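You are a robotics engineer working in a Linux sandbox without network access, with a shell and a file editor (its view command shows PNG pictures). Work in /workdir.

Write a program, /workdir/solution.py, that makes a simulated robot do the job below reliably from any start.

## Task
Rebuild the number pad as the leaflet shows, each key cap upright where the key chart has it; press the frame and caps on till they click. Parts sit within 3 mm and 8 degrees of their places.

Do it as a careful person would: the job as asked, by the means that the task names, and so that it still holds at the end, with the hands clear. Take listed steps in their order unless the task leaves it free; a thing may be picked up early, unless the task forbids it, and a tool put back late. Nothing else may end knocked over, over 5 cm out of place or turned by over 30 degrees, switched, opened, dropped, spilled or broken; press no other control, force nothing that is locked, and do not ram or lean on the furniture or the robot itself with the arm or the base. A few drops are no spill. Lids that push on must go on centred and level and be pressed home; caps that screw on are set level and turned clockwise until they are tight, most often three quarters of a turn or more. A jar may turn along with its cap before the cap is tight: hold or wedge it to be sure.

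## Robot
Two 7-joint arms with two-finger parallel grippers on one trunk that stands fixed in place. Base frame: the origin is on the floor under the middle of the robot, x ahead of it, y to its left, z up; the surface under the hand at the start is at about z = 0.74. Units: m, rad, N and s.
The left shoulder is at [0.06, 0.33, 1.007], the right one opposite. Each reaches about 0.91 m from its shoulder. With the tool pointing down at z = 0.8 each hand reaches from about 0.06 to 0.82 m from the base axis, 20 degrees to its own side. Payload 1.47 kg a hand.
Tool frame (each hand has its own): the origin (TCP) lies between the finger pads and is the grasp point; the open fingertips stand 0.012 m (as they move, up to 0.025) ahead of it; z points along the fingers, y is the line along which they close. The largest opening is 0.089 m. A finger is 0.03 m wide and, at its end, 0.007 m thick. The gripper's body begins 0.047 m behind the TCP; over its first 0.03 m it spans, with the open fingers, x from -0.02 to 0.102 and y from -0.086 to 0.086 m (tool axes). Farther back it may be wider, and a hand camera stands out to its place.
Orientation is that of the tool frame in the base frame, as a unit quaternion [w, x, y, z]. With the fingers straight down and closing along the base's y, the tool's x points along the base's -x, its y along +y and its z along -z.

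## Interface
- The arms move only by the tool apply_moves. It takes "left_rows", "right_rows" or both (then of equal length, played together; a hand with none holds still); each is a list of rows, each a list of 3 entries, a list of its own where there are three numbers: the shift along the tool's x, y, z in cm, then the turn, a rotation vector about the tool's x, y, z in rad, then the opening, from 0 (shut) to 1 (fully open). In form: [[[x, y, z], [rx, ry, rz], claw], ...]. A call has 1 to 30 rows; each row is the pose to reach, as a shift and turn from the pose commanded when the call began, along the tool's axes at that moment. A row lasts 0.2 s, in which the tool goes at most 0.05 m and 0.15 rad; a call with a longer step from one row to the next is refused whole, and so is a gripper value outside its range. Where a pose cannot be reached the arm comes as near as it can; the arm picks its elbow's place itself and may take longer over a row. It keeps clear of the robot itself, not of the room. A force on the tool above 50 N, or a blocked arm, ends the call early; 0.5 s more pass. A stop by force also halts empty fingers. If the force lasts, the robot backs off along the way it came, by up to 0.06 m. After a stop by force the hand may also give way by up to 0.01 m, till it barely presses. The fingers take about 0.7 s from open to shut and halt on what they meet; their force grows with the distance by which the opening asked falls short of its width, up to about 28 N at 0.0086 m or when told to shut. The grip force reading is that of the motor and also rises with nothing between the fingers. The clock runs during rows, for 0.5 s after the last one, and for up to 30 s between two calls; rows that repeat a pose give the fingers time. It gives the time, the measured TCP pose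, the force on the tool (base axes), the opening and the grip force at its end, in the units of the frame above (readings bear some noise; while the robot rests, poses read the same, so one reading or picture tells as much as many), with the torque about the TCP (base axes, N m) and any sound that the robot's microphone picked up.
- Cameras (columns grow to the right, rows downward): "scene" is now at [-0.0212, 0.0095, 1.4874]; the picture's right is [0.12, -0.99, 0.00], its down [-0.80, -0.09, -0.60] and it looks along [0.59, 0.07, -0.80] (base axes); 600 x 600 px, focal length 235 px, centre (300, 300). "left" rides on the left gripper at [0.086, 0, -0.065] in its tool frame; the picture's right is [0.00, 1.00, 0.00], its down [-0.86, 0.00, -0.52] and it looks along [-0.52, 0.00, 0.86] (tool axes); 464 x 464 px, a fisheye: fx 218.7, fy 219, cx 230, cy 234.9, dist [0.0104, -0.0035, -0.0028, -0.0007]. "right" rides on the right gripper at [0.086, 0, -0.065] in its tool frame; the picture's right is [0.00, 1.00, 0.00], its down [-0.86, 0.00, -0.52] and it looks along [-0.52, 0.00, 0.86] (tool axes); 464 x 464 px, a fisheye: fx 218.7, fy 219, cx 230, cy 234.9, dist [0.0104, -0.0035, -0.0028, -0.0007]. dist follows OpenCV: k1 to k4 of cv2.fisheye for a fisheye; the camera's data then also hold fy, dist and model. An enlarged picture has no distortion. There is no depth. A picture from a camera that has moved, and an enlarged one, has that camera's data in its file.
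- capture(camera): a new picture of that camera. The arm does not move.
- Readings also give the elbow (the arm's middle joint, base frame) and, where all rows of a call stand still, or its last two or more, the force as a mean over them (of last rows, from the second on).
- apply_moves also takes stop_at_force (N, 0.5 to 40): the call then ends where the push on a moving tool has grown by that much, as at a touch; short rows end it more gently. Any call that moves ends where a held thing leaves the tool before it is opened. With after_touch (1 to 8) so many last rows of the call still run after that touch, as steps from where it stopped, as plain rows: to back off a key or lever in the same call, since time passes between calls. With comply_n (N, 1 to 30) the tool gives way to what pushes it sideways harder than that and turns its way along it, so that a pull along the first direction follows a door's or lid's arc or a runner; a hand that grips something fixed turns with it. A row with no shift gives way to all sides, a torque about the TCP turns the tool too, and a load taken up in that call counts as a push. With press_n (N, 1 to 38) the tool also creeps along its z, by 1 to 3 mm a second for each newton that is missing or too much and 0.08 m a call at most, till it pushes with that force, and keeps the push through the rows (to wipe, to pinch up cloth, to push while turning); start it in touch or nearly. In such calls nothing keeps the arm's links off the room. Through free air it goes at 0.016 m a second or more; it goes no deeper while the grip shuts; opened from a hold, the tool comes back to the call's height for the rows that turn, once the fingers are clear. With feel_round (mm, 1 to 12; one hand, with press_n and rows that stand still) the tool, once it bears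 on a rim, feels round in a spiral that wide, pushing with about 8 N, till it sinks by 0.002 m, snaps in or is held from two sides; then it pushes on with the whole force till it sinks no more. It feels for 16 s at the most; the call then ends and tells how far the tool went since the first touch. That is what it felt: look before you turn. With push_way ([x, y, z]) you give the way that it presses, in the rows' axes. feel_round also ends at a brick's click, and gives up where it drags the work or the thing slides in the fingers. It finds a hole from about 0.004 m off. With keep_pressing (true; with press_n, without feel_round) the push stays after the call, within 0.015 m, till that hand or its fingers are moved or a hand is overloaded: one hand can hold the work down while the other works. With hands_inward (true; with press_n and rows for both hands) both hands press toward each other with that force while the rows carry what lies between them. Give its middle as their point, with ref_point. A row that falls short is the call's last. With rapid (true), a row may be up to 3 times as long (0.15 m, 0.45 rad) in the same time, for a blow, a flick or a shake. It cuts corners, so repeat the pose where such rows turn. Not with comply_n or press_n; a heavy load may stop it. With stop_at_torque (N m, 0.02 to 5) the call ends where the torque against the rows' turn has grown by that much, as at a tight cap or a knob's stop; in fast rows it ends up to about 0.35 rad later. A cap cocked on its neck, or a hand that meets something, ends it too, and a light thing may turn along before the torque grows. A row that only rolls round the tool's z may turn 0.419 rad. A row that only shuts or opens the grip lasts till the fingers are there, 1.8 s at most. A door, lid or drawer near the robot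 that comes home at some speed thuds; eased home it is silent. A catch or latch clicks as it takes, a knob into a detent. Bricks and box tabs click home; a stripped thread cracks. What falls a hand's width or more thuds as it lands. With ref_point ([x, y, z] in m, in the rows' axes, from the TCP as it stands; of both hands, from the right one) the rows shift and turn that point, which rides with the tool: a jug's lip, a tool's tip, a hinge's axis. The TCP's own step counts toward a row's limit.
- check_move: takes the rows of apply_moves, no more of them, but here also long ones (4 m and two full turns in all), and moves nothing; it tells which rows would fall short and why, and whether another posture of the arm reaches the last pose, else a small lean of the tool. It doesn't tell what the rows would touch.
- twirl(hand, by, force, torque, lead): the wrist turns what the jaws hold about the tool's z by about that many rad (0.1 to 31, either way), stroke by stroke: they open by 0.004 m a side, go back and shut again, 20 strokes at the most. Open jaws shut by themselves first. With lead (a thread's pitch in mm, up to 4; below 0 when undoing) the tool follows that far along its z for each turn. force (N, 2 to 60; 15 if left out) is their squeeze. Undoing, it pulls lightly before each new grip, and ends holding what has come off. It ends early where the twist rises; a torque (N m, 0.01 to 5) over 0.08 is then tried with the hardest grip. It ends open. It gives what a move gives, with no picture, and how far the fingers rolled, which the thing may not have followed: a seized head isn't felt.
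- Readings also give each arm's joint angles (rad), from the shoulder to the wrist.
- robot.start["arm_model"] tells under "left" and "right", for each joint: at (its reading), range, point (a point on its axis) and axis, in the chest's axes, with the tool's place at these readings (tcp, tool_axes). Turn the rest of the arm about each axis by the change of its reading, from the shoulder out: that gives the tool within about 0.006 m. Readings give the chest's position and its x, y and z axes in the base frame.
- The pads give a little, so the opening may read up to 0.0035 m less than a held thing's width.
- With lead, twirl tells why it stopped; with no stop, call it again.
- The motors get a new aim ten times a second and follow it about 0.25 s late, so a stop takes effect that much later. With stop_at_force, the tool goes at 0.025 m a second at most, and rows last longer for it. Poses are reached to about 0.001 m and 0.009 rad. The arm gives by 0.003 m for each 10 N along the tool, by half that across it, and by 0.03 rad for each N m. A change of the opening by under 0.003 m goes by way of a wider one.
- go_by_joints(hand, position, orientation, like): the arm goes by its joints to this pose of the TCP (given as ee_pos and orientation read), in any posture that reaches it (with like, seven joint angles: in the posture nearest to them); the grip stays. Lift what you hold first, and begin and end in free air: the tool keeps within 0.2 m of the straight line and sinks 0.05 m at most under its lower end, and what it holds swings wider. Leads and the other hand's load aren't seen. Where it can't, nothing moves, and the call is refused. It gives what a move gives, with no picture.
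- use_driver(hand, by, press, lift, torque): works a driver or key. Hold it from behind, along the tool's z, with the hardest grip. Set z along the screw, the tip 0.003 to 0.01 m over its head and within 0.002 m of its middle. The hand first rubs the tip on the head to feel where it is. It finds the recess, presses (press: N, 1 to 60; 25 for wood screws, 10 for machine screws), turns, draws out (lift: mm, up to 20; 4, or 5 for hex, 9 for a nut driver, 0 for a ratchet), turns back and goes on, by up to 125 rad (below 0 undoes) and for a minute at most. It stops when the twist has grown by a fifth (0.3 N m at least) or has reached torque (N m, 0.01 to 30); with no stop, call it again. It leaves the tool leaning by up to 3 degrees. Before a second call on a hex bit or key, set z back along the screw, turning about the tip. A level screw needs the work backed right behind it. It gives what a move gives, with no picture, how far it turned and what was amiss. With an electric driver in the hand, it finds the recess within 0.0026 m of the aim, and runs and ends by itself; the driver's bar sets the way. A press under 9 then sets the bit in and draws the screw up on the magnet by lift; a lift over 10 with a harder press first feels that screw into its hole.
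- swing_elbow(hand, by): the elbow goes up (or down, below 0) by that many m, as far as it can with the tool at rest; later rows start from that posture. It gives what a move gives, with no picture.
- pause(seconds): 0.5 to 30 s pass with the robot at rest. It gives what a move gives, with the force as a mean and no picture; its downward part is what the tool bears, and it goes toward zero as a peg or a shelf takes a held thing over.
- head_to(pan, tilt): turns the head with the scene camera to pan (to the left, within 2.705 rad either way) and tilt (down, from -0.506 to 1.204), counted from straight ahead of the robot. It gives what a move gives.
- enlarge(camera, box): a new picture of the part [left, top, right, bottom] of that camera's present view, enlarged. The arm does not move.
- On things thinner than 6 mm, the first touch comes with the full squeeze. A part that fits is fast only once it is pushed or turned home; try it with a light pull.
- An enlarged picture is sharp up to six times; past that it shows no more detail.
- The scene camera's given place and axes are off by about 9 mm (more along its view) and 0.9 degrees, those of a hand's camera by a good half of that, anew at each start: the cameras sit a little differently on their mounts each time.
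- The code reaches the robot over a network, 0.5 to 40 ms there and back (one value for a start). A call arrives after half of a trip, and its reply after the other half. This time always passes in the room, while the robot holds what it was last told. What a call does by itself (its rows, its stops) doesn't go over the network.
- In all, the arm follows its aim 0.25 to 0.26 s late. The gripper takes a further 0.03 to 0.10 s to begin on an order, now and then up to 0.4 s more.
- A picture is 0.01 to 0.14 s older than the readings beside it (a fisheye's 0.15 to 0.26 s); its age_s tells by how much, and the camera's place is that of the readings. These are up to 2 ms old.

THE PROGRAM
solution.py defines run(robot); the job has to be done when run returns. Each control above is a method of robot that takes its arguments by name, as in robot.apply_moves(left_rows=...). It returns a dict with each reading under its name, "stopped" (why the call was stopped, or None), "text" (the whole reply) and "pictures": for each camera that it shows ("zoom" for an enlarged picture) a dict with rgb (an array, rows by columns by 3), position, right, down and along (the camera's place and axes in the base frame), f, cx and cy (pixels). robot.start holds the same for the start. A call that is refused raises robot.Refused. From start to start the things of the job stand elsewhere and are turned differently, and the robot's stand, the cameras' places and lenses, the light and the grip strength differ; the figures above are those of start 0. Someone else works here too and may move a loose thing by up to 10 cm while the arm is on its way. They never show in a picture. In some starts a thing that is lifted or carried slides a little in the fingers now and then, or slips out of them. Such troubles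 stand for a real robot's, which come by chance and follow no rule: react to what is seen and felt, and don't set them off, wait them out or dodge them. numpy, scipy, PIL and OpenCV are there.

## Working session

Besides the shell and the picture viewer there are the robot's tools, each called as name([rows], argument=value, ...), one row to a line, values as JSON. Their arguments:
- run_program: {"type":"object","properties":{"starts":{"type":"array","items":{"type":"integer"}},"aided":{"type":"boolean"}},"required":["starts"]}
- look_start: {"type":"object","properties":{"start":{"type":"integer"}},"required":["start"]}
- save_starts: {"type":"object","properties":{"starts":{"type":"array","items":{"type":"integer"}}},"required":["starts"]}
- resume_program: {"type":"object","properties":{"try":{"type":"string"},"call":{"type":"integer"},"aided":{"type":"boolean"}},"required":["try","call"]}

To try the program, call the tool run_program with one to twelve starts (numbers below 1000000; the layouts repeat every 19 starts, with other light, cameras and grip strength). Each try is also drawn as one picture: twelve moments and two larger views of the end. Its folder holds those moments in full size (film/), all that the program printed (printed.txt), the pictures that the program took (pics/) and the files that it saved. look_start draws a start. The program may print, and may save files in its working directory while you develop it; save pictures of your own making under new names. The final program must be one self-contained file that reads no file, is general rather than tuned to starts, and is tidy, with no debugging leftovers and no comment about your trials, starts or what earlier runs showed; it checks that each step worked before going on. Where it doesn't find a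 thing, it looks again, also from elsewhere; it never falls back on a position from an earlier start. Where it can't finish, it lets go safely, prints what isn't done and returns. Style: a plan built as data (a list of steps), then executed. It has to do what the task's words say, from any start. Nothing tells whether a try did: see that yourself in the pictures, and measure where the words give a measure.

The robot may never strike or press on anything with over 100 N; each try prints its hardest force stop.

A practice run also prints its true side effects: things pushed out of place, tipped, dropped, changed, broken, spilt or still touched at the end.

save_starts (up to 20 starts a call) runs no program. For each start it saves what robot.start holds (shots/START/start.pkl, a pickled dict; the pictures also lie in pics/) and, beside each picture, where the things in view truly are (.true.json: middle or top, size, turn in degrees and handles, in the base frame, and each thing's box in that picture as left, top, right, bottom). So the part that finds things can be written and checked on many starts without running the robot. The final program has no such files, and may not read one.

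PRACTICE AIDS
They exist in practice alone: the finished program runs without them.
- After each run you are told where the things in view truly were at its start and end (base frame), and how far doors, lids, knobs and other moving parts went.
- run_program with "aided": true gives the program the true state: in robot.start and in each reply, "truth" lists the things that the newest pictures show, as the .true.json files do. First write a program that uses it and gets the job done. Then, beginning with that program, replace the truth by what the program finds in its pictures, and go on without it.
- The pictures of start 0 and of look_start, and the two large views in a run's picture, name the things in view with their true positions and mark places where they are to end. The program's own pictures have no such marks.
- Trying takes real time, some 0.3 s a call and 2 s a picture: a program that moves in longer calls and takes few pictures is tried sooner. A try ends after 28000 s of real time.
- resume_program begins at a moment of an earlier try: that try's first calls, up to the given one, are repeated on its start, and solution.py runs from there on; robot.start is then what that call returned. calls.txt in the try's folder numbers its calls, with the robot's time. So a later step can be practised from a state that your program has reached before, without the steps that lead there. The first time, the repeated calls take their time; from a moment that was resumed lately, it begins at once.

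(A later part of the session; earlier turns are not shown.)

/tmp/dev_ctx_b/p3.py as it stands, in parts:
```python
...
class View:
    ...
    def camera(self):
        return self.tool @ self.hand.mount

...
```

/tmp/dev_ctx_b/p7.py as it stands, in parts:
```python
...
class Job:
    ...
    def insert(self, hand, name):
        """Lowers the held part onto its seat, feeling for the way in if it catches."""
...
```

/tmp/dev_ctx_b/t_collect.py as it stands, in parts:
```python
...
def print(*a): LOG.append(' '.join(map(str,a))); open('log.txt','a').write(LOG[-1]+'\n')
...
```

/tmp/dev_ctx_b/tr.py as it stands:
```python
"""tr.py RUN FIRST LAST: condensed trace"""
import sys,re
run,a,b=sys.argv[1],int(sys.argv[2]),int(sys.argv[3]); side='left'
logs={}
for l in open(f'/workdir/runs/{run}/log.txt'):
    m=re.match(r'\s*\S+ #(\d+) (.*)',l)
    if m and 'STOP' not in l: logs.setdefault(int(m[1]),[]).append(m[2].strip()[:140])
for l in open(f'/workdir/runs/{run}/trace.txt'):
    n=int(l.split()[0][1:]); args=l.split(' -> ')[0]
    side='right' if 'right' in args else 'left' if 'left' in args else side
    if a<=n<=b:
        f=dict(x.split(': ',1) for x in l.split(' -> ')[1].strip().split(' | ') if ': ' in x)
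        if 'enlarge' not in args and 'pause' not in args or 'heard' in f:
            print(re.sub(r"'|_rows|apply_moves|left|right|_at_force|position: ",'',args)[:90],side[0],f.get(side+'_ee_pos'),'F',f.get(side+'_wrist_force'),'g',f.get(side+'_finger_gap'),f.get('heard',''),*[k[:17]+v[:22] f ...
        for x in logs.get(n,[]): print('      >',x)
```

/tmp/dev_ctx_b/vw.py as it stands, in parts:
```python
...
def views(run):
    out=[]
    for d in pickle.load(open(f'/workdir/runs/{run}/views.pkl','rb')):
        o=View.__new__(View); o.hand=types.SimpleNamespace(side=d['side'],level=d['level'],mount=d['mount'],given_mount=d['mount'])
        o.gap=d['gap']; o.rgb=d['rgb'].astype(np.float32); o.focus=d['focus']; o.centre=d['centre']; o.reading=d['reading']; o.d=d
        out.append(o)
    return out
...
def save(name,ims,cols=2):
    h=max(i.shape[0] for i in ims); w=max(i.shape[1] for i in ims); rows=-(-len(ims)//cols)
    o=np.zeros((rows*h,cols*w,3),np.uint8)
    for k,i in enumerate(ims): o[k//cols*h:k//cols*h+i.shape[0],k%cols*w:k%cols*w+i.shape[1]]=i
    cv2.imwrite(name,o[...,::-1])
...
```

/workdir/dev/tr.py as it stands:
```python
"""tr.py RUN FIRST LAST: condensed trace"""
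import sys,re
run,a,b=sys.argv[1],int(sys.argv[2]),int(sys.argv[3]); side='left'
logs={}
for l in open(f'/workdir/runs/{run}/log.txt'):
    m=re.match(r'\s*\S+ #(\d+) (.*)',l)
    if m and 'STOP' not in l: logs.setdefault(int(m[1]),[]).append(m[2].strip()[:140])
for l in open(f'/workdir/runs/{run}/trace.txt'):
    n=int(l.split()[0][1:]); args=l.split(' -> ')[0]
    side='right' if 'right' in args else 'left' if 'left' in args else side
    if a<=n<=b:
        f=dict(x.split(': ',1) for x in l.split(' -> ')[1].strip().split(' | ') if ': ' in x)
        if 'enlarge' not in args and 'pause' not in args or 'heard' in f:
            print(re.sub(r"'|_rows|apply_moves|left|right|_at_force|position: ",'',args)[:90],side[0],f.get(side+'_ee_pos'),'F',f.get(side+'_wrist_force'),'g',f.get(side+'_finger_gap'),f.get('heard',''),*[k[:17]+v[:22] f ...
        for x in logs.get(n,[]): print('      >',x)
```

run_program(starts=[57,58,59,60,61,62,63,64,65,66,67,68])

```text
start 57: the program ran to its end; ended at 586 s after 488 calls; force stops 0; side effects: np key is still touched; picture: runs/026_start57/film.png
truly, at the start (base frame, m): keypad case middle [0.614, 0.052, 0.753], turned -101.0 degrees; switch board middle [0.631, 0.184, 0.746], turned -85.0 degrees; top frame middle [0.549, 0.304, 0.752], turned 105.0 degrees; key cap middle [0.631, -0.081, 0.746], turned -151.0 degrees; key cap middle [0.376, 0.048, 0.746], turned -123.0 degrees; key cap middle [0.729, -0.062, 0.746], turned 35.0 degrees; key cap middle [0.441, -0.023, 0.746], turned 64.0 degrees; key cap middle [0.581, -0.043, 0.746], turned -78.0 degrees; key cap middle [0.746, 0.16, 0.746], turned 175.0 degrees; key cap middle [0.448, -0.167, 0.746], turned 141.0 degrees; key cap middle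 [0.701, -0.127, 0.746], turned -107.0 degrees; key cap middle [0.519, -0.157, 0.746], turned 81.0 degrees; key cap middle [0.684, -0.185, 0.746], turned 37.0 degrees; key cap middle [0.444, 0.059, 0.746], turned -155.0 degrees; key cap middle [0.467, 0.179, 0.746], turned -4.0 degrees; key cap middle [0.584, -0.123, 0.746], turned 78.0 degrees
truly, at the end (base frame, m): keypad case middle [0.614, 0.061, 0.753], turned -101.0 degrees; switch board middle [0.614, 0.061, 0.763], turned -101.0 degrees; top frame middle [0.614, 0.061, 0.771], turned -101.0 degrees; key cap middle [0.675, 0.07, 0.778], turned -100.0 degrees; key cap middle [0.671, 0.051, 0.778], turned -101.0 degrees; key cap middle [0.667, 0.031, 0.778], turned -101.0 degrees; key cap middle [0.646, 0.075, 0.778], turned -101.0 degrees; key cap middle [0.642, 0.056, 0.778], turned -101.0 degrees; key cap middle [0.271, 0.27, 1.175], turned -179.0 degrees; key cap middle [0.448, -0.167, 0.746], turned 141.0 degrees; key cap middle [0.701, -0.127, 0.746], turned -107.0 degrees; key cap middle [0.519, -0.157, 0.746], turned 81.0 degrees; key cap middle [0.684, -0.185, 0.746], turned 37.0 degrees; key cap middle [0.444, 0.059, 0.746], turned -155.0 degrees; key cap middle [0.467, 0.179, 0.746], turned -4.0 degrees; key cap middle [0.584, -0.123, 0.746], turned 78.0 degrees
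Trouble while trying to press on the cap 6: it found no way there; nothing moved.
Trouble while trying to press on the cap 6: it found no way there; nothing moved.
Trouble while trying to press on the cap 6: it found no way there; nothing moved.
Trouble while trying to press on the cap 6: it found no way there; nothing moved.
Trouble while trying to press on the cap 6: it found no way there; nothing moved.
Trouble while trying to press on the cap 6: it found no way there; nothing moved.
Trouble while trying to let go: it found no way there; nothing moved.
Trouble while trying to let go: it found no way there; nothing moved.
Trouble while trying to let go: it found no way there; nothing moved.
Trouble while trying to let go: it found no way there; nothing moved.
Trouble while trying to let go: it found no way there; nothing moved.
Trouble while trying to let go: it found no way there; nothing moved.
Not done: press on the cap 6; press on the cap 1; press on the cap 2; press on the cap 3; press on the cap 0; press on the cap +; press on the cap DEL; press on the cap ENTER; check the finished pad.

start 58: the program ran to its end; ended at 1022 s after 868 calls; force stops 0; side effects: none; picture: runs/026_start58/film.png
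truly, at the start (base frame, m): keypad case middle [0.475, -0.213, 0.753], turned 104.0 degrees; switch board middle [0.532, 0.151, 0.746], turned -58.0 degrees; top frame middle [0.684, 0.314, 0.752], turned -111.0 degrees; key cap middle [0.516, -0.108, 0.746], turned 9.0 degrees; key cap middle [0.736, -0.274, 0.746], turned 155.0 degrees; key cap middle [0.83, -0.114, 0.746], turned 146.0 degrees; key cap middle [0.571, 0.013, 0.746], turned 174.0 degrees; key cap middle [0.744, -0.079, 0.746], turned 145.0 degrees; key cap middle [0.779, 0.065, 0.746], turned -160.0 degrees; key cap middle [0.709, -0.23, 0.746], turned -79.0 degrees; key cap middle [0.733, 0.191, 0.746], turned -144.0 degrees; key cap middle [0.62, -0.17, 0.746], turned -113.0 degrees; key cap middle [0.73, 0.055, 0.746], turned 144.0 degrees; key cap middle [0.537, -0.022, 0.746], turned 82.0 degrees; key cap middle [0.584, -0.03, 0.746], turned -90.0 degrees; key cap middle [0.644, 0.032, 0.746], turned 74.0 degrees
truly, at the end (base frame, m): keypad case middle [0.475, -0.213, 0.753], turned 104.0 degrees; switch board middle [0.475, -0.213, 0.763], turned 104.0 degrees; top frame middle [0.475, -0.213, 0.771], turned 104.0 degrees; key cap middle [0.424, -0.246, 0.778], turned 104.0 degrees; key cap middle [0.419, -0.227, 0.778], turned 104.0 degrees; key cap middle [0.414, -0.208, 0.778], turned 104.0 degrees; key cap middle [0.452, -0.239, 0.778], turned 104.0 degrees; key cap middle [0.447, -0.22, 0.778], turned 105.0 degrees; key cap middle [0.443, -0.201, 0.778], turned 104.0 degrees; key cap middle [0.481, -0.231, 0.778], turned 104.0 degrees; key cap middle [0.52, -0.137, 0.749], turned 60.0 degrees; key cap middle [0.62, -0.17, 0.746], turned -113.0 degrees; key cap middle [0.73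, 0.055, 0.746], turned 144.0 degrees; key cap middle [0.537, -0.022, 0.746], turned 82.0 degrees; key cap middle [0.584, -0.03, 0.746], turned -90.0 degrees; key cap middle [0.644, 0.032, 0.746], turned 74.0 degrees
Trouble while trying to press on the cap 2: the left arm stopped (left hand): the held thing left the tool; the commanded pose is now the measured one.
Trouble while trying to press on the cap 2: nothing is seen of 2.
Trouble while trying to press on the cap 2: nothing is seen of 2.
Trouble while trying to press on the cap 2: nothing is seen of 2.
Trouble while trying to press on the cap 2: nothing is seen of 2.
Trouble while trying to press on the cap 2: nothing is seen of 2.
Not done: press on the cap 2; press on the cap 3; press on the cap 0; press on the cap +; press on the cap DEL; press on the cap ENTER; check the finished pad.

start 59: the program ran to its end; ended at 824 s after 717 calls; force stops 0; side effects: none; picture: runs/026_start59/film.png
truly, at the start (base frame, m): keypad case middle [0.653, -0.051, 0.753], turned -106.0 degrees; switch board middle [0.566, 0.069, 0.746], turned -86.0 degrees; top frame middle [0.65, 0.175, 0.752], turned -93.0 degrees; key cap middle [0.5, -0.121, 0.746], turned 164.0 degrees; key cap middle [0.523, -0.226, 0.746], turned 133.0 degrees; key cap middle [0.475, -0.181, 0.746], turned 180.0 degrees; key cap middle [0.665, -0.263, 0.746], turned 91.0 degrees; key cap middle [0.408, -0.077, 0.746], turned -46.0 degrees; key cap middle [0.488, -0.349, 0.746], turned -75.0 degrees; key cap middle [0.606, -0.207, 0.746], turned 43.0 degrees; key cap middle [0.433, -0.313, 0.746], turned -15.0 degrees; key cap middle [0.58, -0.355, 0.746], turned 67.0 degrees; key cap middle [0.449, -0.231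, 0.746], turned 37.0 degrees; key cap middle [0.676, -0.181, 0.746], turned 21.0 degrees; key cap middle [0.476, -0.075, 0.746], turned -33.0 degrees; key cap middle [0.374, -0.282, 0.746], turned -84.0 degrees
truly, at the end (base frame, m): keypad case middle [0.64, -0.05, 0.753], turned -106.0 degrees; switch board middle [0.64, -0.05, 0.763], turned -106.0 degrees; top frame middle [0.64, -0.05, 0.771], turned -106.0 degrees; key cap middle [0.701, -0.048, 0.778], turned -107.0 degrees; key cap middle [0.696, -0.066, 0.778], turned -105.0 degrees; key cap middle [0.69, -0.085, 0.778], turned -106.0 degrees; key cap middle [0.673, -0.039, 0.778], turned -106.0 degrees; key cap middle [0.667, -0.058, 0.778], turned -107.0 degrees; key cap middle [0.662, -0.077, 0.778], turned -107.0 degrees; key cap middle [0.645, -0.031, 0.778], turned -107.0 degrees; key cap middle [0.639, -0.05, 0.778], turned -107.0 degrees; key cap middle [0.634, -0.069, 0.778], turned -106.0 degrees; key cap middle [0.616, -0.023, 0.778], turned -106.0 degrees; key cap middle [0.611, -0.041, 0.778], turned -106.0 degrees; key cap middle [0.605, -0.06, 0.778], turned -107.0 degrees; key cap middle [0.582, -0.033, 0.778], turned -106.0 degrees
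The number pad is rebuilt.

start 60: the program ran to its end; ended at 1153 s after 979 calls; force stops 0; side effects: none; picture: runs/026_start60/film.png
truly, at the start (base frame, m): keypad case middle [0.597, 0.053, 0.753], turned -94.0 degrees; switch board middle [0.698, 0.174, 0.746], turned -92.0 degrees; top frame middle [0.726, 0.321, 0.752], turned -87.0 degrees; key cap middle [0.653, -0.228, 0.746], turned 59.0 degrees; key cap middle [0.745, 0.061, 0.746], turned 84.0 degrees; key cap middle [0.77, -0.108, 0.746], turned 103.0 degrees; key cap middle [0.824, -0.133, 0.746], turned -165.0 degrees; key cap middle [0.807, -0.045, 0.746], turned 150.0 degrees; key cap middle [0.679, -0.109, 0.746], turned -96.0 degrees; key cap middle [0.532, 0.19, 0.746], turned -156.0 degrees; key cap middle [0.707, -0.155, 0.746], turned -24.0 degrees; key cap middle [0.581, -0.092, 0.746], turned 86.0 degrees; key cap middle [0.532, -0.053, 0.746], turned 83.0 degrees; key cap middle [0.815, 0.054, 0.746], turned 50.0 degrees; key cap middle [0.743, -0.051, 0.746], turned 149.0 degrees; key cap middle [0.815, 0.152, 0.746], turned 105.0 degrees
truly, at the end (base frame, m): keypad case middle [0.597, 0.053, 0.753], turned -94.0 degrees; switch board middle [0.597, 0.053, 0.763], turned -94.0 degrees; top frame middle [0.597, 0.053, 0.771], turned -94.0 degrees; key cap middle [0.656, 0.069, 0.778], turned -93.0 degrees; key cap middle [0.654, 0.05, 0.778], turned -93.0 degrees; key cap middle [0.653, 0.03, 0.778], turned -94.0 degrees; key cap middle [0.626, 0.071, 0.778], turned -94.0 degrees; key cap middle [0.625, 0.052, 0.778], turned -93.0 degrees; key cap middle [0.624, 0.032, 0.778], turned -93.0 degrees; key cap middle [0.597, 0.073, 0.778],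 turned -94.0 degrees; key cap middle [0.596, 0.053, 0.778], turned -94.0 degrees; key cap middle [0.594, 0.034, 0.778], turned -94.0 degrees; key cap middle [0.567, 0.075, 0.778], turned -94.0 degrees; key cap middle [0.566, 0.055, 0.778], turned -94.0 degrees; key cap middle [0.565, 0.036, 0.778], turned -94.0 degrees; key cap middle [0.537, 0.057, 0.778], turned -94.0 degrees
Trouble while trying to press the frame on: the left hand did not get to where it was going.
Trouble while trying to press on the cap 3: the right arm stopped (right hand): the held thing left the tool; the commanded pose is now the measured one.
Trouble while trying to press on the cap 3: the left arm stopped (left hand): the held thing left the tool; the commanded pose is now the measured one.
The number pad is rebuilt.

start 61: the program ran to its end; ended at 850 s after 724 calls; force stops 0; side effects: none; picture: runs/026_start61/film.png
truly, at the start (base frame, m): keypad case middle [0.596, -0.01, 0.753], turned -90.0 degrees; switch board middle [0.613, 0.088, 0.746], turned -91.0 degrees; top frame middle [0.521, 0.234, 0.752], turned -96.0 degrees; key cap middle [0.738, -0.017, 0.746], turned -55.0 degrees; key cap middle [0.534, -0.152, 0.746], turned -19.0 degrees; key cap middle [0.452, -0.151, 0.746], turned 111.0 degrees; key cap middle [0.675, 0.208, 0.746], turned -76.0 degrees; key cap middle [0.481, -0.248, 0.746], turned 134.0 degrees; key cap middle [0.652, -0.287, 0.746], turned 139.0 degrees; key cap middle [0.569, -0.093, 0.746], turned -7.0 degrees; key cap middle [0.473, -0.071, 0.746], turned 100.0 degrees; key cap middle [0.45, 0.008, 0.746], turned -163.0 degrees; key cap middle [0.627, -0.136, 0.746], turned 130.0 degrees; key cap middle [0.623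, 0.147, 0.746], turned 161.0 degrees; key cap middle [0.565, -0.212, 0.746], turned -25.0 degrees; key cap middle [0.669, -0.115, 0.746], turned -100.0 degrees
truly, at the end (base frame, m): keypad case middle [0.596, -0.009, 0.753], turned -90.0 degrees; switch board middle [0.596, -0.009, 0.763], turned -90.0 degrees; top frame middle [0.596, -0.009, 0.771], turned -90.0 degrees; key cap middle [0.654, 0.01, 0.778], turned -90.0 degrees; key cap middle [0.654, -0.009, 0.778], turned -90.0 degrees; key cap middle [0.654, -0.029, 0.778], turned -90.0 degrees; key cap middle [0.624, 0.01, 0.778], turned -91.0 degrees; key cap middle [0.624, -0.009, 0.778], turned -89.0 degrees; key cap middle [0.624, -0.029, 0.778], turned -90.0 degrees; key cap middle [0.595, 0.01, 0.778], turned -90.0 degrees; key cap middle [0.595, -0.009, 0.778], turned -90.0 degrees; key cap middle [0.595, -0.029, 0.778], turned -90.0 degrees; key cap middle [0.565, 0.01, 0.778], turned -90.0 degrees; key cap middle [0.565, -0.009, 0.778], turned -90.0 degrees; key cap middle [0.565, -0.029, 0.778], turned -90.0 degrees; key cap middle [0.536, -0.009, 0.778], turned -90.0 degrees
The number pad is rebuilt.

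start 62: the program ran to its end; ended at 1198 s after 1059 calls; force stops 0; side effects: none; picture: runs/026_start62/film.png
truly, at the start (base frame, m): keypad case middle [0.6, 0.05, 0.753], turned -84.0 degrees; switch board middle [0.596, 0.165, 0.746], turned -87.0 degrees; top frame middle [0.526, 0.303, 0.752], turned 112.0 degrees; key cap middle [0.711, -0.185, 0.746], turned -22.0 degrees; key cap middle [0.435, -0.012, 0.746], turned -61.0 degrees; key cap middle [0.388, -0.02, 0.746], turned -38.0 degrees; key cap middle [0.389, 0.095, 0.746], turned 169.0 degrees; key cap middle [0.615, -0.103, 0.746], turned 129.0 degrees; key cap middle [0.499, -0.098, 0.746], turned 94.0 degrees; key cap middle [0.566, -0.228, 0.746], turned -116.0 degrees; key cap middle [0.659, -0.134, 0.746], turned -117.0 degrees; key cap middle [0.464, 0.093, 0.746], turned -29.0 degrees; key cap middle [0.57, -0.132, 0.746], turned 105.0 degrees; key cap middle [0.552, -0.069, 0.746], turned 8.0 degrees; key cap middle [0.633, -0.049, 0.746], turned 88.0 degrees; key cap middle [0.687, 0.273, 0.746], turned -149.0 degrees
truly, at the end (base frame, m): keypad case middle [0.591, 0.051, 0.753], turned -85.0 degrees; switch board middle [0.591, 0.051, 0.763], turned -85.0 degrees; top frame middle [0.591, 0.051, 0.771], turned -85.0 degrees; key cap middle [0.647, 0.075, 0.778], turned -84.0 degrees; key cap middle [0.648, 0.056, 0.778], turned -87.0 degrees; key cap middle [0.65, 0.037, 0.778], turned -86.0 degrees; key cap middle [0.617, 0.073, 0.778], turned -85.0 degrees; key cap middle [0.619, 0.053, 0.778], turned -85.0 degrees; key cap middle [0.621, 0.034, 0.778], turned -85.0 degrees; key cap middle [0.588, 0.07, 0.778], turned -85.0 degrees; key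 cap middle [0.59, 0.051, 0.778], turned -85.0 degrees; key cap middle [0.591, 0.031, 0.778], turned -85.0 degrees; key cap middle [0.559, 0.068, 0.778], turned -85.0 degrees; key cap middle [0.56, 0.048, 0.778], turned -86.0 degrees; key cap middle [0.562, 0.029, 0.778], turned -84.0 degrees; key cap middle [0.569, 0.131, 0.746], turned 20.0 degrees
Trouble while trying to press on the cap 7: 7 is not where it was.
Trouble while trying to press on the cap +: the right arm stopped (right hand): the held thing left the tool; the commanded pose is now the measured one.
Trouble while trying to press on the cap ENTER: the left arm stopped (left hand): the held thing left the tool; the commanded pose is now the measured one.
Trouble while trying to press on the cap ENTER: nothing is seen of ENTER.
Trouble while trying to press on the cap ENTER: nothing is seen of ENTER.
Trouble while trying to press on the cap ENTER: nothing is seen of ENTER.
Trouble while trying to press on the cap ENTER: nothing is seen of ENTER.
Trouble while trying to press on the cap ENTER: nothing is seen of ENTER.
Not done: press on the cap ENTER; check the finished pad.

start 63: the program ran to its end; ended at 850 s after 730 calls; force stops 0; side effects: none; picture: runs/026_start63/film.png
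truly, at the start (base frame, m): keypad case middle [0.657, 0.01, 0.753], turned -98.0 degrees; switch board middle [0.67, 0.12, 0.746], turned -84.0 degrees; top frame middle [0.641, 0.239, 0.752], turned -87.0 degrees; key cap middle [0.526, -0.03, 0.746], turned 48.0 degrees; key cap middle [0.642, -0.18, 0.746], turned -95.0 degrees; key cap middle [0.461, 0.067, 0.746], turned -68.0 degrees; key cap middle [0.42, -0.105, 0.746], turned -17.0 degrees; key cap middle [0.487, -0.193, 0.746], turned -9.0 degrees; key cap middle [0.475, 0.104, 0.746], turned -2.0 degrees; key cap middle [0.76, -0.086, 0.746], turned -178.0 degrees; key cap middle [0.532, 0.06, 0.746], turned -7.0 degrees; key cap middle [0.593, -0.082, 0.746], turned 148.0 degrees; key cap middle [0.541, -0.123, 0.746], turned 107.0 degrees; key cap middle [0.693, -0.087, 0.746], turned -90.0 degrees; key cap middle [0.582, -0.245, 0.746], turned 67.0 degrees; key cap middle [0.493, -0.293, 0.746], turned 4.0 degrees
truly, at the end (base frame, m): keypad case middle [0.612, 0.008, 0.753], turned -97.0 degrees; switch board middle [0.612, 0.008, 0.763], turned -97.0 degrees; top frame middle [0.612, 0.008, 0.771], turned -97.0 degrees; key cap middle [0.672, 0.021, 0.778], turned -96.0 degrees; key cap middle [0.67, 0.002, 0.778], turned -96.0 degrees; key cap middle [0.668, -0.018, 0.778], turned -97.0 degrees; key cap middle [0.643, 0.024, 0.778], turned -97.0 degrees; key cap middle [0.641, 0.005, 0.778], turned -97.0 degrees; key cap middle [0.638, -0.014, 0.778], turned -96.0 degrees; key cap middle [0.614, 0.028, 0.778], turned -97.0 degrees; key cap middle [0.611, 0.008, 0.778], turned -96.0 degrees; key cap middle [0.609, -0.011, 0.778], turned -97.0 degrees; key cap middle [0.584, 0.031,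 0.778], turned -96.0 degrees; key cap middle [0.582, 0.012, 0.778], turned -97.0 degrees; key cap middle [0.58, -0.008, 0.778], turned -96.0 degrees; key cap middle [0.553, 0.015, 0.778], turned -97.0 degrees
The number pad is rebuilt.

start 64: the program ran to its end; ended at 853 s after 734 calls; force stops 0; side effects: none; picture: runs/026_start64/film.png
truly, at the start (base frame, m): keypad case middle [0.594, -0.023, 0.753], turned -91.0 degrees; switch board middle [0.527, 0.131, 0.746], turned -85.0 degrees; top frame middle [0.608, 0.267, 0.752], turned 65.0 degrees; key cap middle [0.341, -0.094, 0.746], turned 99.0 degrees; key cap middle [0.724, -0.084, 0.746], turned 149.0 degrees; key cap middle [0.441, -0.049, 0.746], turned 4.0 degrees; key cap middle [0.551, -0.312, 0.746], turned 10.0 degrees; key cap middle [0.74, 0.072, 0.746], turned -137.0 degrees; key cap middle [0.435, -0.239, 0.746], turned -37.0 degrees; key cap middle [0.379, -0.051, 0.746], turned 137.0 degrees; key cap middle [0.565, -0.102, 0.746], turned 24.0 degrees; key cap middle [0.472, -0.127, 0.746], turned -53.0 degrees; key cap middle [0.581, -0.143, 0.746], turned 122.0 degrees; key cap middle [0.65, -0.155, 0.746], turned 154.0 degrees; key cap middle [0.454, -0.292, 0.746], turned -10.0 degrees; key cap middle [0.632, -0.206, 0.746], turned -167.0 degrees
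truly, at the end (base frame, m): keypad case middle [0.594, -0.023, 0.753], turned -91.0 degrees; switch board middle [0.594, -0.023, 0.763], turned -91.0 degrees; top frame middle [0.594, -0.023, 0.771], turned -91.0 degrees; key cap middle [0.652, -0.005, 0.778], turned -90.0 degrees; key cap middle [0.652, -0.024, 0.778], turned -90.0 degrees; key cap middle [0.652, -0.044, 0.778], turned -91.0 degrees; key cap middle [0.623, -0.004, 0.778], turned -91.0 degrees; key cap middle [0.622, -0.023, 0.778], turned -91.0 degrees; key cap middle [0.622, -0.043, 0.778], turned -91.0 degrees; key cap middle [0.244, 0.011, 0.749], turned 122.0 degrees; key cap middle [0.565, -0.102, 0.746], turned 24.0 degrees; key cap middle [0.472, -0.127, 0.746], turned -53.0 degrees; key cap middle [0.581, -0.143, 0.746], turned 122.0 degrees; key cap middle [0.65, -0.155, 0.746], turned 154.0 degrees; key cap middle [0.454, -0.292, 0.746], turned -10.0 degrees; key cap middle [0.632, -0.206, 0.746], turned -167.0 degrees
Trouble while trying to press on the cap 1: the right arm stopped (right hand): the held thing left the tool; the commanded pose is now the measured one.
Trouble while trying to press on the cap 1: nothing is seen of 1.
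Trouble while trying to press on the cap 1: nothing is seen of 1.
Trouble while trying to press on the cap 1: nothing is seen of 1.
Trouble while trying to press on the cap 1: nothing is seen of 1.
Trouble while trying to press on the cap 1: nothing is seen of 1.
Not done: press on the cap 1; press on the cap 2; press on the cap 3; press on the cap 0; press on the cap +; press on the cap DEL; press on the cap ENTER; check the finished pad.

start 65: the program ran to its end; ended at 945 s after 806 calls; force stops 0; side effects: none; picture: runs/026_start65/film.png
truly, at the start (base frame, m): keypad case middle [0.596, 0.04, 0.753], turned -90.0 degrees; switch board middle [0.61, 0.159, 0.746], turned -87.0 degrees; top frame middle [0.605, 0.343, 0.752], turned 87.0 degrees; key cap middle [0.413, 0.071, 0.746], turned -119.0 degrees; key cap middle [0.464, -0.029, 0.746], turned -85.0 degrees; key cap middle [0.442, 0.14, 0.746], turned 133.0 degrees; key cap middle [0.736, 0.162, 0.746], turned -148.0 degrees; key cap middle [0.513, -0.072, 0.746], turned -56.0 degrees; key cap middle [0.711, -0.145, 0.746], turned 166.0 degrees; key cap middle [0.733, -0.013, 0.746], turned 88.0 degrees; key cap middle [0.611, -0.032, 0.746], turned 79.0 degrees; key cap middle [0.589, -0.08, 0.746], turned 160.0 degrees; key cap middle [0.661, -0.049, 0.746], turned 159.0 degrees; key cap middle [0.498, 0.122, 0.746], turned -34.0 degrees; key cap middle [0.464, -0.204, 0.746], turned -155.0 degrees; scrap tray middle [0.586, 0.448, 0.75], turned -90.0 degrees
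truly, at the end (base frame, m): keypad case middle [0.601, 0.051, 0.753], turned -89.0 degrees; switch board middle [0.601, 0.051, 0.763], turned -89.0 degrees; top frame middle [0.601, 0.051, 0.771], turned -89.0 degrees; key cap middle [0.659, 0.071, 0.778], turned -90.0 degrees; key cap middle [0.659, 0.051, 0.778], turned -89.0 degrees; key cap middle [0.659, 0.032, 0.778], turned -90.0 degrees; key cap middle [0.629, 0.071, 0.778], turned -90.0 degrees; key cap middle [0.629, 0.051, 0.778], turned -89.0 degrees; key cap middle [0.63, 0.032, 0.778], turned -89.0 degrees; key cap middle [0.6, 0.07, 0.778], turned -89.0 degrees; key cap middle [0.662, -0.005, 0.749], turned 86.0 degrees; key cap middle [0.72, 0.028, 0.746], turned -162.0 degrees; key cap middle [0.589, -0.08, 0.746], turned 160.0 degrees; key cap middle [0.661, -0.049, 0.746], turned 159.0 degrees; key cap middle [0.498, 0.122, 0.746], turned -34.0 degrees; key cap middle [0.464, -0.204, 0.746], turned -155.0 degrees
Trouble while trying to set the switch board on the case's pegs: the left arm stopped (left hand): the held thing left the tool; the commanded pose is now the measured one.
Trouble while trying to press on the cap 2: the right arm stopped (right hand): the held thing left the tool; the commanded pose is now the measured one.
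Trouble while trying to press on the cap 2: nothing is seen of 2.
Trouble while trying to press on the cap 2: nothing is seen of 2.
Trouble while trying to press on the cap 2: nothing is seen of 2.
Trouble while trying to press on the cap 2: nothing is seen of 2.
Trouble while trying to press on the cap 2: nothing is seen of 2.
Not done: press on the cap 2; press on the cap 3; press on the cap 0; press on the cap +; press on the cap DEL; press on the cap ENTER; check the finished pad.

start 66: the program ran to its end; ended at 886 s after 706 calls; force stops 0; side effects: none; picture: runs/026_start66/film.png
truly, at the start (base frame, m): keypad case middle [0.43, -0.013, 0.753], turned -94.0 degrees; switch board middle [0.601, 0.112, 0.746], turned -93.0 degrees; top frame middle [0.581, 0.254, 0.752], turned 69.0 degrees; key cap middle [0.62, -0.064, 0.746], turned 24.0 degrees; key cap middle [0.64, -0.017, 0.746], turned -111.0 degrees; key cap middle [0.589, -0.159, 0.746], turned -17.0 degrees; key cap middle [0.711, 0.075, 0.746], turned 142.0 degrees; key cap middle [0.685, -0.022, 0.746], turned -115.0 degrees; key cap middle [0.577, -0.016, 0.746], turned 166.0 degrees; key cap middle [0.592, -0.352, 0.746], turned -130.0 degrees; key cap middle [0.398, -0.118, 0.746], turned 123.0 degrees; key cap middle [0.625, -0.103, 0.746], turned 3.0 degrees; key cap middle [0.657, -0.164, 0.746], turned 14.0 degrees; key cap middle [0.438, -0.262, 0.746], turned -3.0 degrees; key cap middle [0.554, -0.19, 0.746], turned 94.0 degrees; key cap middle [0.473, -0.153, 0.746], turned 166.0 degrees
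truly, at the end (base frame, m): keypad case middle [0.423, -0.01, 0.753], turned -95.0 degrees; switch board middle [0.423, -0.009, 0.763], turned -95.0 degrees; top frame middle [0.423, -0.01, 0.771], turned -95.0 degrees; key cap middle [0.483, 0.005, 0.778], turned -96.0 degrees; key cap middle [0.481, -0.015, 0.778], turned -95.0 degrees; key cap middle [0.479, -0.034, 0.778], turned -95.0 degrees; key cap middle [0.453, 0.007, 0.778], turned -95.0 degrees; key cap middle [0.529, -0.014, 0.749], turned 57.0 degrees; key cap middle [0.577, -0.016, 0.746], turned 166.0 degrees; key cap middle [0.592, -0.352, 0.746], turned -130.0 degrees; key cap middle [0.398, -0.118, 0.746], turned 123.0 degrees; key cap middle [0.625, -0.103, 0.746], turned 3.0 degrees; key cap middle [0.657, -0.164, 0.746], turned 14.0 degrees; key cap middle [0.438, -0.262, 0.746], turned -3.0 degrees; key cap middle [0.554, -0.19, 0.746], turned 94.0 degrees; key cap middle [0.473, -0.153, 0.746], turned 166.0 degrees
Trouble while trying to press on the cap 5: the right arm stopped (right hand): the held thing left the tool; the commanded pose is now the measured one.
Trouble while trying to press on the cap 5: nothing is seen of 5.
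Trouble while trying to press on the cap 5: nothing is seen of 5.
Trouble while trying to press on the cap 5: nothing is seen of 5.
Trouble while trying to press on the cap 5: nothing is seen of 5.
Trouble while trying to press on the cap 5: nothing is seen of 5.
Not done: press on the cap 5; press on the cap 6; press on the cap 1; press on the cap 2; press on the cap 3; press on the cap 0; press on the cap +; press on the cap DEL; press on the cap ENTER; check the finished pad.

start 67: the program ran to its end; ended at 932 s after 820 calls; force stops 0; side effects: none; picture: runs/026_start67/film.png
truly, at the start (base frame, m): keypad case middle [0.438, 0.081, 0.753], turned -28.0 degrees; switch board middle [0.627, 0.189, 0.746], turned -79.0 degrees; top frame middle [0.649, 0.315, 0.752], turned 98.0 degrees; key cap middle [0.752, -0.121, 0.746], turned 134.0 degrees; key cap middle [0.622, -0.117, 0.746], turned -125.0 degrees; key cap middle [0.629, 0.07, 0.746], turned -74.0 degrees; key cap middle [0.51, -0.202, 0.746], turned -145.0 degrees; key cap middle [0.609, -0.173, 0.746], turned 61.0 degrees; key cap middle [0.704, -0.12, 0.746], turned -1.0 degrees; key cap middle [0.612, -0.05, 0.746], turned -131.0 degrees; key cap middle [0.715, 0.037, 0.746], turned 146.0 degrees; key cap middle [0.685, -0.029, 0.746], turned 156.0 degrees; key cap middle [0.584, -0.096, 0.746], turned 0.0 degrees; key cap middle [0.401, -0.102, 0.746], turned -126.0 degrees; key cap middle [0.558, 0.029, 0.746], turned 127.0 degrees; key cap middle [0.752, -0.227, 0.746], turned 44.0 degrees
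truly, at the end (base frame, m): keypad case middle [0.438, 0.081, 0.753], turned -28.0 degrees; switch board middle [0.438, 0.081, 0.763], turned -28.0 degrees; top frame middle [0.438, 0.081, 0.771], turned -28.0 degrees; key cap middle [0.449, 0.141, 0.778], turned -28.0 degrees; key cap middle [0.466, 0.132, 0.778], turned -28.0 degrees; key cap middle [0.483, 0.123, 0.778], turned -28.0 degrees; key cap middle [0.435, 0.115, 0.778], turned -28.0 degrees; key cap middle [0.452, 0.106, 0.778], turned -28.0 degrees; key cap middle [0.469, 0.097, 0.778], turned -28.0 degrees; key cap middle [0.421, 0.089, 0.778], turned -28.0 degrees; key cap middle [0.438, 0.08, 0.778], turned -28.0 degrees; key cap middle [0.455, 0.071, 0.778], turned -28.0 degrees; key cap middle [0.407, 0.063, 0.778], turned -28.0 degrees; key cap middle [0.424, 0.054, 0.778], turned -28.0 degrees; key cap middle [0.441, 0.045, 0.778], turned -28.0 degrees; key cap middle [0.41, 0.028, 0.778], turned -28.0 degrees
Trouble while trying to set the switch board on the case's pegs: the left hand did not get to where it was going.
The number pad is rebuilt.

start 68: the program ran to its end; ended at 863 s after 735 calls; force stops 0; side effects: none; picture: runs/026_start68/film.png
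truly, at the start (base frame, m): keypad case middle [0.568, 0.045, 0.753], turned 86.0 degrees; switch board middle [0.578, 0.187, 0.746], turned -86.0 degrees; top frame middle [0.579, 0.302, 0.752], turned -82.0 degrees; key cap middle [0.705, -0.088, 0.746], turned 31.0 degrees; key cap middle [0.617, -0.158, 0.746], turned 30.0 degrees; key cap middle [0.729, 0.126, 0.746], turned 173.0 degrees; key cap middle [0.64, -0.243, 0.746], turned -160.0 degrees; key cap middle [0.418, 0.057, 0.746], turned -106.0 degrees; key cap middle [0.658, -0.052, 0.746], turned -66.0 degrees; key cap middle [0.363, -0.1, 0.746], turned -31.0 degrees; key cap middle [0.606, -0.101, 0.746], turned 127.0 degrees; key cap middle [0.548, -0.048, 0.746], turned -153.0 degrees; key cap middle [0.405, -0.114, 0.746], turned -4.0 degrees; key cap middle [0.726, -0.002, 0.746], turned -88.0 degrees; key cap middle [0.371, 0.01, 0.746], turned -117.0 degrees; key cap middle [0.54, -0.184, 0.746], turned -38.0 degrees
truly, at the end (base frame, m): keypad case middle [0.568, 0.045, 0.753], turned 86.0 degrees; switch board middle [0.568, 0.045, 0.763], turned 86.0 degrees; top frame middle [0.568, 0.045, 0.771], turned 86.0 degrees; key cap middle [0.509, 0.03, 0.778], turned 86.0 degrees; key cap middle [0.51, 0.049, 0.778], turned 86.0 degrees; key cap middle [0.512, 0.069, 0.778], turned 85.0 degrees; key cap middle [0.538, 0.028, 0.778], turned 86.0 degrees; key cap middle [0.54, 0.047, 0.778], turned 86.0 degrees; key cap middle [0.541, 0.066, 0.778], turned 86.0 degrees; key cap middle [0.568, 0.025, 0.778], turned 86.0 degrees; key cap middle [0.569, 0.045, 0.778], turned 86.0 degrees; key cap middle [0.571, 0.064, 0.778], turned 86.0 degrees; key cap middle [0.597, 0.023, 0.778],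 turned 86.0 degrees; key cap middle [0.599, 0.043, 0.778], turned 88.0 degrees; key cap middle [0.6, 0.062, 0.778], turned 86.0 degrees; key cap middle [0.628, 0.041, 0.778], turned 86.0 degrees
The number pad is rebuilt.
```

```bash
cd /workdir && grep -h -c "pop" runs/026_*/log.txt | tr '\n' ' '; echo; grep -c "home .* False" runs/026_*/log.txt | tr '\n' ' '; echo; for s in 58 60 62 64 65 66; do echo == $s; grep -B3 "held thing left the tool; the commanded pose is now the measured one\. \[" runs/026_start$s/log.txt | grep -v "rec \[" | cut -c1-130; done
```

```text
0 0 0 0 0 0 0 0 0 0 0 0 
runs/026_start57/log.txt:0 runs/026_start58/log.txt:0 runs/026_start59/log.txt:0 runs/026_start60/log.txt:0 runs/026_start61/log.txt:0 runs/026_start62/log.txt:0 runs/026_start63/log.txt:0 runs/026_start64/log.txt:0 runs/026_start65/log.txt:0 runs/026_start66/log.txt:0 runs/026_start67/log.txt:0 runs/026_start68/log.txt:0 
== 58
== 60
== 62
== 64
== 65
== 66
```

```bash
cd /workdir && for s in 58 60 62 64 65 66; do echo == $s; grep "held thing left" runs/026_start$s/log.txt | grep -v PRINT | cut -c1-200; done; echo; for s in 57 60 67 62; do echo == $s; grep -B4 -m1 "PRINT Trouble" runs/026_start$s/log.txt | cut -c1-200; done
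```

```text
== 58
 676.9 #551     go_by_joints STOP stopped (left hand): the held thing left the tool; the commanded pose is now the measured one ['heard: thud']
== 60
 215.5 #168     apply_moves STOP stopped in row 3 (left hand): the held thing left the tool; the commanded pose is now the measured one []
 790.2 #651     go_by_joints STOP stopped (right hand): the held thing left the tool; the commanded pose is now the measured one []
 837.2 #693     go_by_joints STOP stopped (left hand): the held thing left the tool; the commanded pose is now the measured one ['heard: thud']
== 62
 828.7 #674     go_by_joints STOP stopped (right hand): the held thing left the tool; the commanded pose is now the measured one ['heard: thud, thud']
 980.6 #798     go_by_joints STOP stopped (left hand): the held thing left the tool; the commanded pose is now the measured one []
== 64
 560.8 #464     go_by_joints STOP stopped (right hand): the held thing left the tool; the commanded pose is now the measured one []
== 65
 178.6 #139     go_by_joints STOP stopped (left hand): the held thing left the tool; the commanded pose is now the measured one []
 647.3 #522     go_by_joints STOP stopped (right hand): the held thing left the tool; the commanded pose is now the measured one []
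== 66
 472.7 #371     go_by_joints STOP stopped (right hand): the held thing left the tool; the commanded pose is now the measured one ['heard: thud']

== 57
 550.8 #449 PICK 6 left cost 4.8 rank 3.0 stage [744.8 160. ]
 556.0 #452     rec ['6', '1'] [744.8 160. ] ('6', 1.14, array([-0.1,  0.2, -0. ,  0. ,  0. , -0.5])) grain 0.14
 565.6 #459   picked True gap 17.5
 565.6 #459   set down [680. 160.]
 565.6 #460 PRINT Trouble while trying to press on the cap 6: it found no way there; nothing moved.
== 60
 201.7 #157   home board True ('0.99', array([ 0.1, -0.2, -0. ,  0. , -0. ,  0. ]))
 201.7 #157 PICK frame left cost 2.2 rank 0.0 final [724.7 321.4]
 204.3 #160     rec ['frame'] [724.7 321.4] ('frame', 1.7, array([-0.1,  0.8, -0. ,  0. , -0. ,  0. ])) grain 0.51
 215.5 #168     apply_moves STOP stopped in row 3 (left hand): the held thing left the tool; the commanded pose is now the measured one []
 215.5 #168 PRINT Trouble while trying to press the frame on: the left hand did not get to where it was going.
== 67
 170.5 #129     rec ['case'] [438.8  81.5] ('case', 1.7, array([-0. , -0.7,  0. , -0. ,  0. ,  0. ])) grain 0.58
 170.5 #129 PICK board left cost 0.7 rank 0.0 final [627.1 189.2]
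 173.6 #132     rec ['board'] [627.1 189.2] ('board', 1.67, array([-0.3, -0.5, -0. ,  0. ,  0. ,  0. ])) grain 0.42
 184.0 #139     apply_moves STOP stopped in row 3 (left hand): the held thing left the tool; the commanded pose is now the measured one []
 184.0 #139 PRINT Trouble while trying to set the switch board on the case's pegs: the left hand did not get to where it was going.
== 62
 278.4 #201     rec ['7', '8'] [ 711.1 -184.1] ('7', 1.15, array([ 1. , -0.5, -0. ,  0. , -0. ,  0.2])) grain 0.12
 290.9 #212   picked False gap 29.9
 290.9 #212 PICK 7 right cost 1.1 rank 0.0 final [ 711.8 -185. ]
 303.6 #215     rec ['7', '8'] [ 711.8 -185. ] None grain 0.12
 303.6 #215 PRINT Trouble while trying to press on the cap 7: 7 is not where it was.
```

```bash
cd /workdir && for p in "58 543 552" "66 364 372" "64 457 465" "60 164 168" "62 201 215"; do set -- $p; echo == $1; python3 dev/tr.py 026_start$1 $2 $3 | cut -c1-200; done; echo; grep -h "grip share" runs/026_start5[89]/log.txt | cut -c1-100 | head -24
```

```text
== 58
#543  {: (1, [-0.01, 0.03, 0.01], [-0.001, 0.003, -0.001], 0.339)} l [0.7287, 0.1878, 0.7884] F [0.2, 0.4, -0.1] g 0.0303 
#544  {: (7, [-0.0, 0.02, 1.7], [-0.001, 0.003, -0.001], 0.339), stop: 4} l [0.7283, 0.1878, 0.7715] F [-0.2, -0.6, 0.8] g 0.0303 
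#545  {: (1, [0.0, 0.0, 0.0], [0.0, -0.0, -0.0], 0.0)} l [0.7284, 0.1891, 0.7719] F [0.2, 0.4, 0.6] g 0.0165 
#547  {: (3, [0.02, -0.03, -3.48], [0.002, -0.002, -0.001], 0.0)} l [0.7284, 0.1875, 0.8062] F [0.0, -0.3, 0.0] g 0.0165 
      > picked True gap 16.5
#548 go_by_joints {hand: , position: [0.6650053413643406, 0.08872759503869942, 0.813999780 l [0.6649, 0.0885, 0.8144] F [-0.5, -0.3, 0.0] g 0.0165 
#549 go_by_joints {hand: , position: [0.6015790954422848, -0.009996510603840894, 0.8217995 l [0.6021, -0.01, 0.8222] F [-0.1, -0.4, 0.4] g 0.0165 
#550 go_by_joints {hand: , position: [0.5381466717188332, -0.10873253382446602, 0.82959935 l [0.5382, -0.1091, 0.8292] F [0.4, 0.3, 0.2] g 0.0165 
#551 go_by_joints {hand: , position: [0.47486053021256225, -0.20756774639951558, 0.8374399 l [0.5133, -0.1533, 0.8333] F [-0.6, -1.0, -0.2] g 0.0 thud stopped (left hanthe held thing left th
      > PRINT Trouble while trying to press on the cap 2: the left arm stopped (left hand): the held thing left the tool; the commanded pose is now 
      > RECOVER
== 66
#364  {: (2, [0.02, 0.01, 5.3], [-0.0, -0.0, -0.006], 0.339)} r [0.6821, -0.0263, 0.8036] F [0.2, 0.4, -0.2] g 0.0302 
#365  {: (2, [0.03, 0.03, 1.51], [-0.001, -0.001, 0.001], 0.339)} r [0.6828, -0.0256, 0.7884] F [0.0, -0.1, 0.8] g 0.0302 
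#366  {: (7, [-0.02, 0.01, 1.7], [0.001, -0.001, 0.001], 0.339), stop: 4} r [0.6834, -0.0261, 0.7711] F [0.6, -0.2, -0.2] g 0.0302 
#367  {: (1, [-0.0, 0.0, 0.0], [0.0, -0.0, -0.0], 0.0)} r [0.6834, -0.0261, 0.7711] F [-0.3, -0.2, -0.4] g 0.0171 
#369  {: (3, [-0.01, -0.03, -3.53], [0.001, -0.001, 0.001], 0.0)} r [0.6828, -0.0262, 0.8064] F [0.3, -0.8, -0.7] g 0.0171 
      > picked True gap 17.1
#370 go_by_joints {hand: , position: [0.5669846449221525, -0.0214894289512067, 0.821920667 r [0.5669, -0.0217, 0.8223] F [0.1, -0.1, 0.4] g 0.0169 
#371 go_by_joints {hand: , position: [0.45103833379503216, -0.016917391500506876, 0.837440 r [0.4788, -0.0165, 0.8366] F [-0.2, 1.5, -1.0] g 0.0 thud stopped (right hathe held thing left th
      > PRINT Trouble while trying to press on the cap 5: the right arm stopped (right hand): the held thing left the tool; the commanded pose is no
      > RECOVER
== 64
#457  {: (2, [-0.05, -0.03, 1.49], [0.001, -0.001, -0.001], 0.339)} r [0.3785, -0.0509, 0.7885] F [-1.3, -0.1, 0.2] g 0.0299 
#458  {: (7, [0.0, -0.0, 1.69], [0.001, -0.001, -0.001], 0.339), stop: 4} r [0.3788, -0.0511, 0.7708] F [1.7, 0.1, -0.3] g 0.0299 
#459  {: (1, [0.0, -0.0, 0.0], [0.0, -0.0, 0.0], 0.0)} r [0.3788, -0.051, 0.7708] F [0.4, -0.2, 0.2] g 0.0168 
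#461  {: (3, [0.03, -0.02, -3.56], [-0.003, -0.0, -0.001], 0.0)} r [0.3793, -0.0517, 0.8072] F [0.1, -0.2, -0.4] g 0.0168 
      > picked True gap 16.8
#462 go_by_joints {hand: , position: [0.37929947913926443, -0.05170057628040692, 0.8308004 r [0.3791, -0.052, 0.8301] F [-0.6, -0.6, -0.3] g 0.0168 
#463 go_by_joints {hand: , position: [0.4863013753196693, -0.027461059469245763, 0.8342205 r [0.4863, -0.028, 0.8337] F [-1.4, 0.2, -0.7] g 0.0168 
#464 go_by_joints {hand: , position: [0.5933028705418307, -0.003219003892803227, 0.8376399 r [0.5053, -0.0236, 0.8366] F [0.9, -0.2, 0.1] g 0.0  stopped (right hathe held thing left th
      > PRINT Trouble while trying to press on the cap 1: the right arm stopped (right hand): the held thing left the tool; the commanded pose is no
      > RECOVER
== 60
#164  {: (1, [0.01, 0.03, 0.03], [0.001, -0.002, -0.0], 1.0)} l [0.7256, 0.3211, 0.7853] F [-0.6, -0.1, -0.6] g 0.0885 
#165  {: (12, [0.01, -0.01, 2.89], [-0.003, 0.004, -0.0], 1.0), stop: 4} l [0.7257, 0.3217, 0.7558] F [0.2, -0.1, 0.5] g 0.0885 
#166  {: (1, [0.0, 0.0, 0.0], [-0.0, 0.0, -0.0], 0.0)} l [0.7257, 0.3215, 0.7562] F [0.3, -1.0, -0.9] g 0.0862 
#168  {: (3, [-0.01, -0.01, -3.52], [-0.002, 0.001, -0.0], 0.0)} l [0.7263, 0.3227, 0.7913] F [-0.5, 0.4, -0.6] g 0.0001  stopped in row 3 the held thing left th
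      > PRINT Trouble while trying to press the frame on: the left hand did not get to where it was going.
      > RECOVER
== 62
      > rec ['7', '8'] [ 711.1 -184.1] ('7', 1.15, array([ 1. , -0.5, -0. ,  0. , -0. ,  0.2])) grain 0.12
#202  {: (2, [-0.1, -0.05, 5.3], [-0.0, -0.0, -0.004], 0.339)} r [0.7082, -0.1837, 0.8066] F [-0.2, 0.5, 0.1] g 0.0298 
#203  {: (2, [0.06, 0.01, 1.56], [-0.002, 0.0, -0.002], 0.339)} r [0.7067, -0.1826, 0.7904] F [0.1, 0.0, 0.0] g 0.0298 
#204  {: (1, [-0.03, -0.02, -0.0], [-0.002, 0.0, -0.002], 0.339)} r [0.7066, -0.1825, 0.7902] F [0.9, 0.5, 0.7] g 0.0298 
#205  {: (1, [-0.04, -0.02, -0.01], [0.003, -0.003, 0.002], 0.339)} r [0.7067, -0.1827, 0.7904] F [-0.2, 0.2, -0.2] g 0.0298 
#206  {: (1, [-0.03, -0.01, -0.0], [0.003, -0.002, 0.002], 0.339)} r [0.7069, -0.1836, 0.7902] F [0.5, 1.1, -0.5] g 0.0298 
#207  {: (7, [-0.0, 0.03, 1.69], [-0.002, 0.0, -0.002], 0.339), stop: 4} r [0.7084, -0.1834, 0.7729] F [0.2, 0.4, 0.4] g 0.0298 
#208  {: (1, [-0.0, 0.0, 0.0], [-0.0, -0.0, 0.0], 0.0)} r [0.7083, -0.1834, 0.7728] F [-0.5, -0.3, -0.2] g 0.0 
#210  {: (1, [-0.0, -0.0, 0.0], [-0.0, 0.0, -0.0], 0.339)} r [0.7083, -0.1834, 0.7728] F [-0.3, 1.0, -0.1] g 0.0299 
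#212  {: (3, [0.0, 0.0, -8.5], [-0.0, 0.0, 0.0], 0.339)} r [0.7077, -0.1836, 0.8567] F [-0.5, 0.2, 0.9] g 0.0299 
      > picked False gap 29.9
      > PICK 7 right cost 1.1 rank 0.0 final [ 711.8 -185. ]
#213  {: (1, [-0.44, 0.0, -0.11], [-0.001, 0.005, 0.001], 0.339)} r [0.7118, -0.1852, 0.8575] F [-0.3, -0.4, 0.0] g 0.0299 
      > rec ['7', '8'] [ 711.8 -185. ] None grain 0.12
      > PRINT Trouble while trying to press on the cap 7: 7 is not where it was.
      > RECOVER

 197.3 #144   grip share 0.92 [-0.2  1.5 -0.1  0.3 -0.   0. ] gap 58.7
 244.4 #182   grip share 0.72 [ 0.9  0.4 -1.3  1.1 -0.4 -0.8] gap 86.1
 290.7 #220   grip share 0.98 [ 0.4 -0.2 -0.   0.6 -0.6  0.3] gap 16.1
 330.8 #257   grip share 1.00 [ 0.1 -0.1 -0.2  0.3 -0.8  0.2] gap 15.6
 400.0 #316   grip share 1.00 [-0.6 -0.1 -0.3  0.4  0.7 -0.2] gap 14.9
 437.6 #351   grip share 0.94 [ 0.   0.  -0.1 -0.4  0.6  0.3] gap 16.6
 505.1 #409   grip share 1.00 [-0.6  0.2 -0.2 -0.3 -1.2 -0.1] gap 16.9
 576.5 #469   grip share 1.00 [ 0.5  0.2 -0.2  0.1  0.8 -0. ] gap 16.7
 626.7 #510   grip share 0.98 [ 0.6 -0.  -0.2  0.2  0.6 -0.1] gap 17.0
 234.3 #174   grip share 0.99 [ 0.1  0.7 -1.2  0.4 -0.2 -0.1] gap 59.5
 275.0 #206   grip share 0.92 [-0.3 -0.4  1.  -0.3 -0.2  0.2] gap 86.2
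 315.8 #241   grip share 1.00 [-0.4 -0.2  0.  -0.2  0.7  0.2] gap 15.4
 354.2 #276   grip share 0.98 [-0.   0.  -0.1 -0.1  0.3  0.1] gap 16.1
 396.0 #310   grip share 1.00 [ 0.3 -0.  -0.2 -0.1 -0.7 -0.1] gap 15.5
 435.1 #347   grip share 1.00 [-1.6 -0.4 -0.1  0.3  0.8 -0.2] gap 16.6
 475.2 #386   grip share 1.00 [-0.2  0.  -0.3  0.1  0.8 -0.1] gap 16.7
 517.8 #427   grip share 1.00 [-0.7  0.  -0.2 -0.3  0.2  0.2] gap 17.0
 561.8 #465   grip share 0.98 [ 0.7 -0.  -0.1 -0.   0.5 -0.1] gap 17.4
 599.8 #501   grip share 1.00 [ 0.1  0.1 -0.1 -0.1  0.5  0. ] gap 16.7
 638.1 #537   grip share 0.96 [ 0.7  0.  -0.2  0.2 -0.6  0.1] gap 16.8
 675.8 #570   grip share 1.00 [ 0.3  0.  -0.1  0.   0.8  0. ] gap 16.8
 718.6 #606   grip share 1.00 [ 0.7 -0.  -0.2  0.1  1.  -0.1] gap 16.4
 754.5 #641   grip share 1.00 [ 0.1 -0.  -0.2 -0.   0.7  0. ] gap 16.8
 790.9 #676   grip share 1.00 [ 0.4 -0.  -0.2  0.4  0.3  0.3] gap 16.8
```

```bash
cd /workdir && cat > /tmp/a.py <<'E'
import sys; sys.path.insert(0,'/workdir/dev')
from vw import *
ims=[]
for run,xy in (('026_start58',(0.52,-0.137)),('026_start62',(0.569,0.131)),('026_start65',(0.662,-0.005)),('026_start66',(0.529,-0.014))):
    V=[v for v in views(run)[-60:] if 'scan' in v.d['who'] and norm(v.d['points'].mean(0)[:2]-xy)<0.03]
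    print(run,len(V)); seen=[]
    for v in V:
        if all(norm(v.camera[:3,3]-s)>0.03 for s in seen) and len(seen)<3: seen.append(v.camera[:3,3]); ims.append(cv2.resize(v.rgb.astype(np.uint8),(330,330),interpolation=cv2.INTER_AREA))
    ims+= [np.zeros((330,330,3),np.uint8)]*(3-len(seen))
save('/tmp/o.png',ims,4)
E
python3 /tmp/a.py
```

```text
026_start58 11
026_start62 16
026_start65 12
026_start66 12
```

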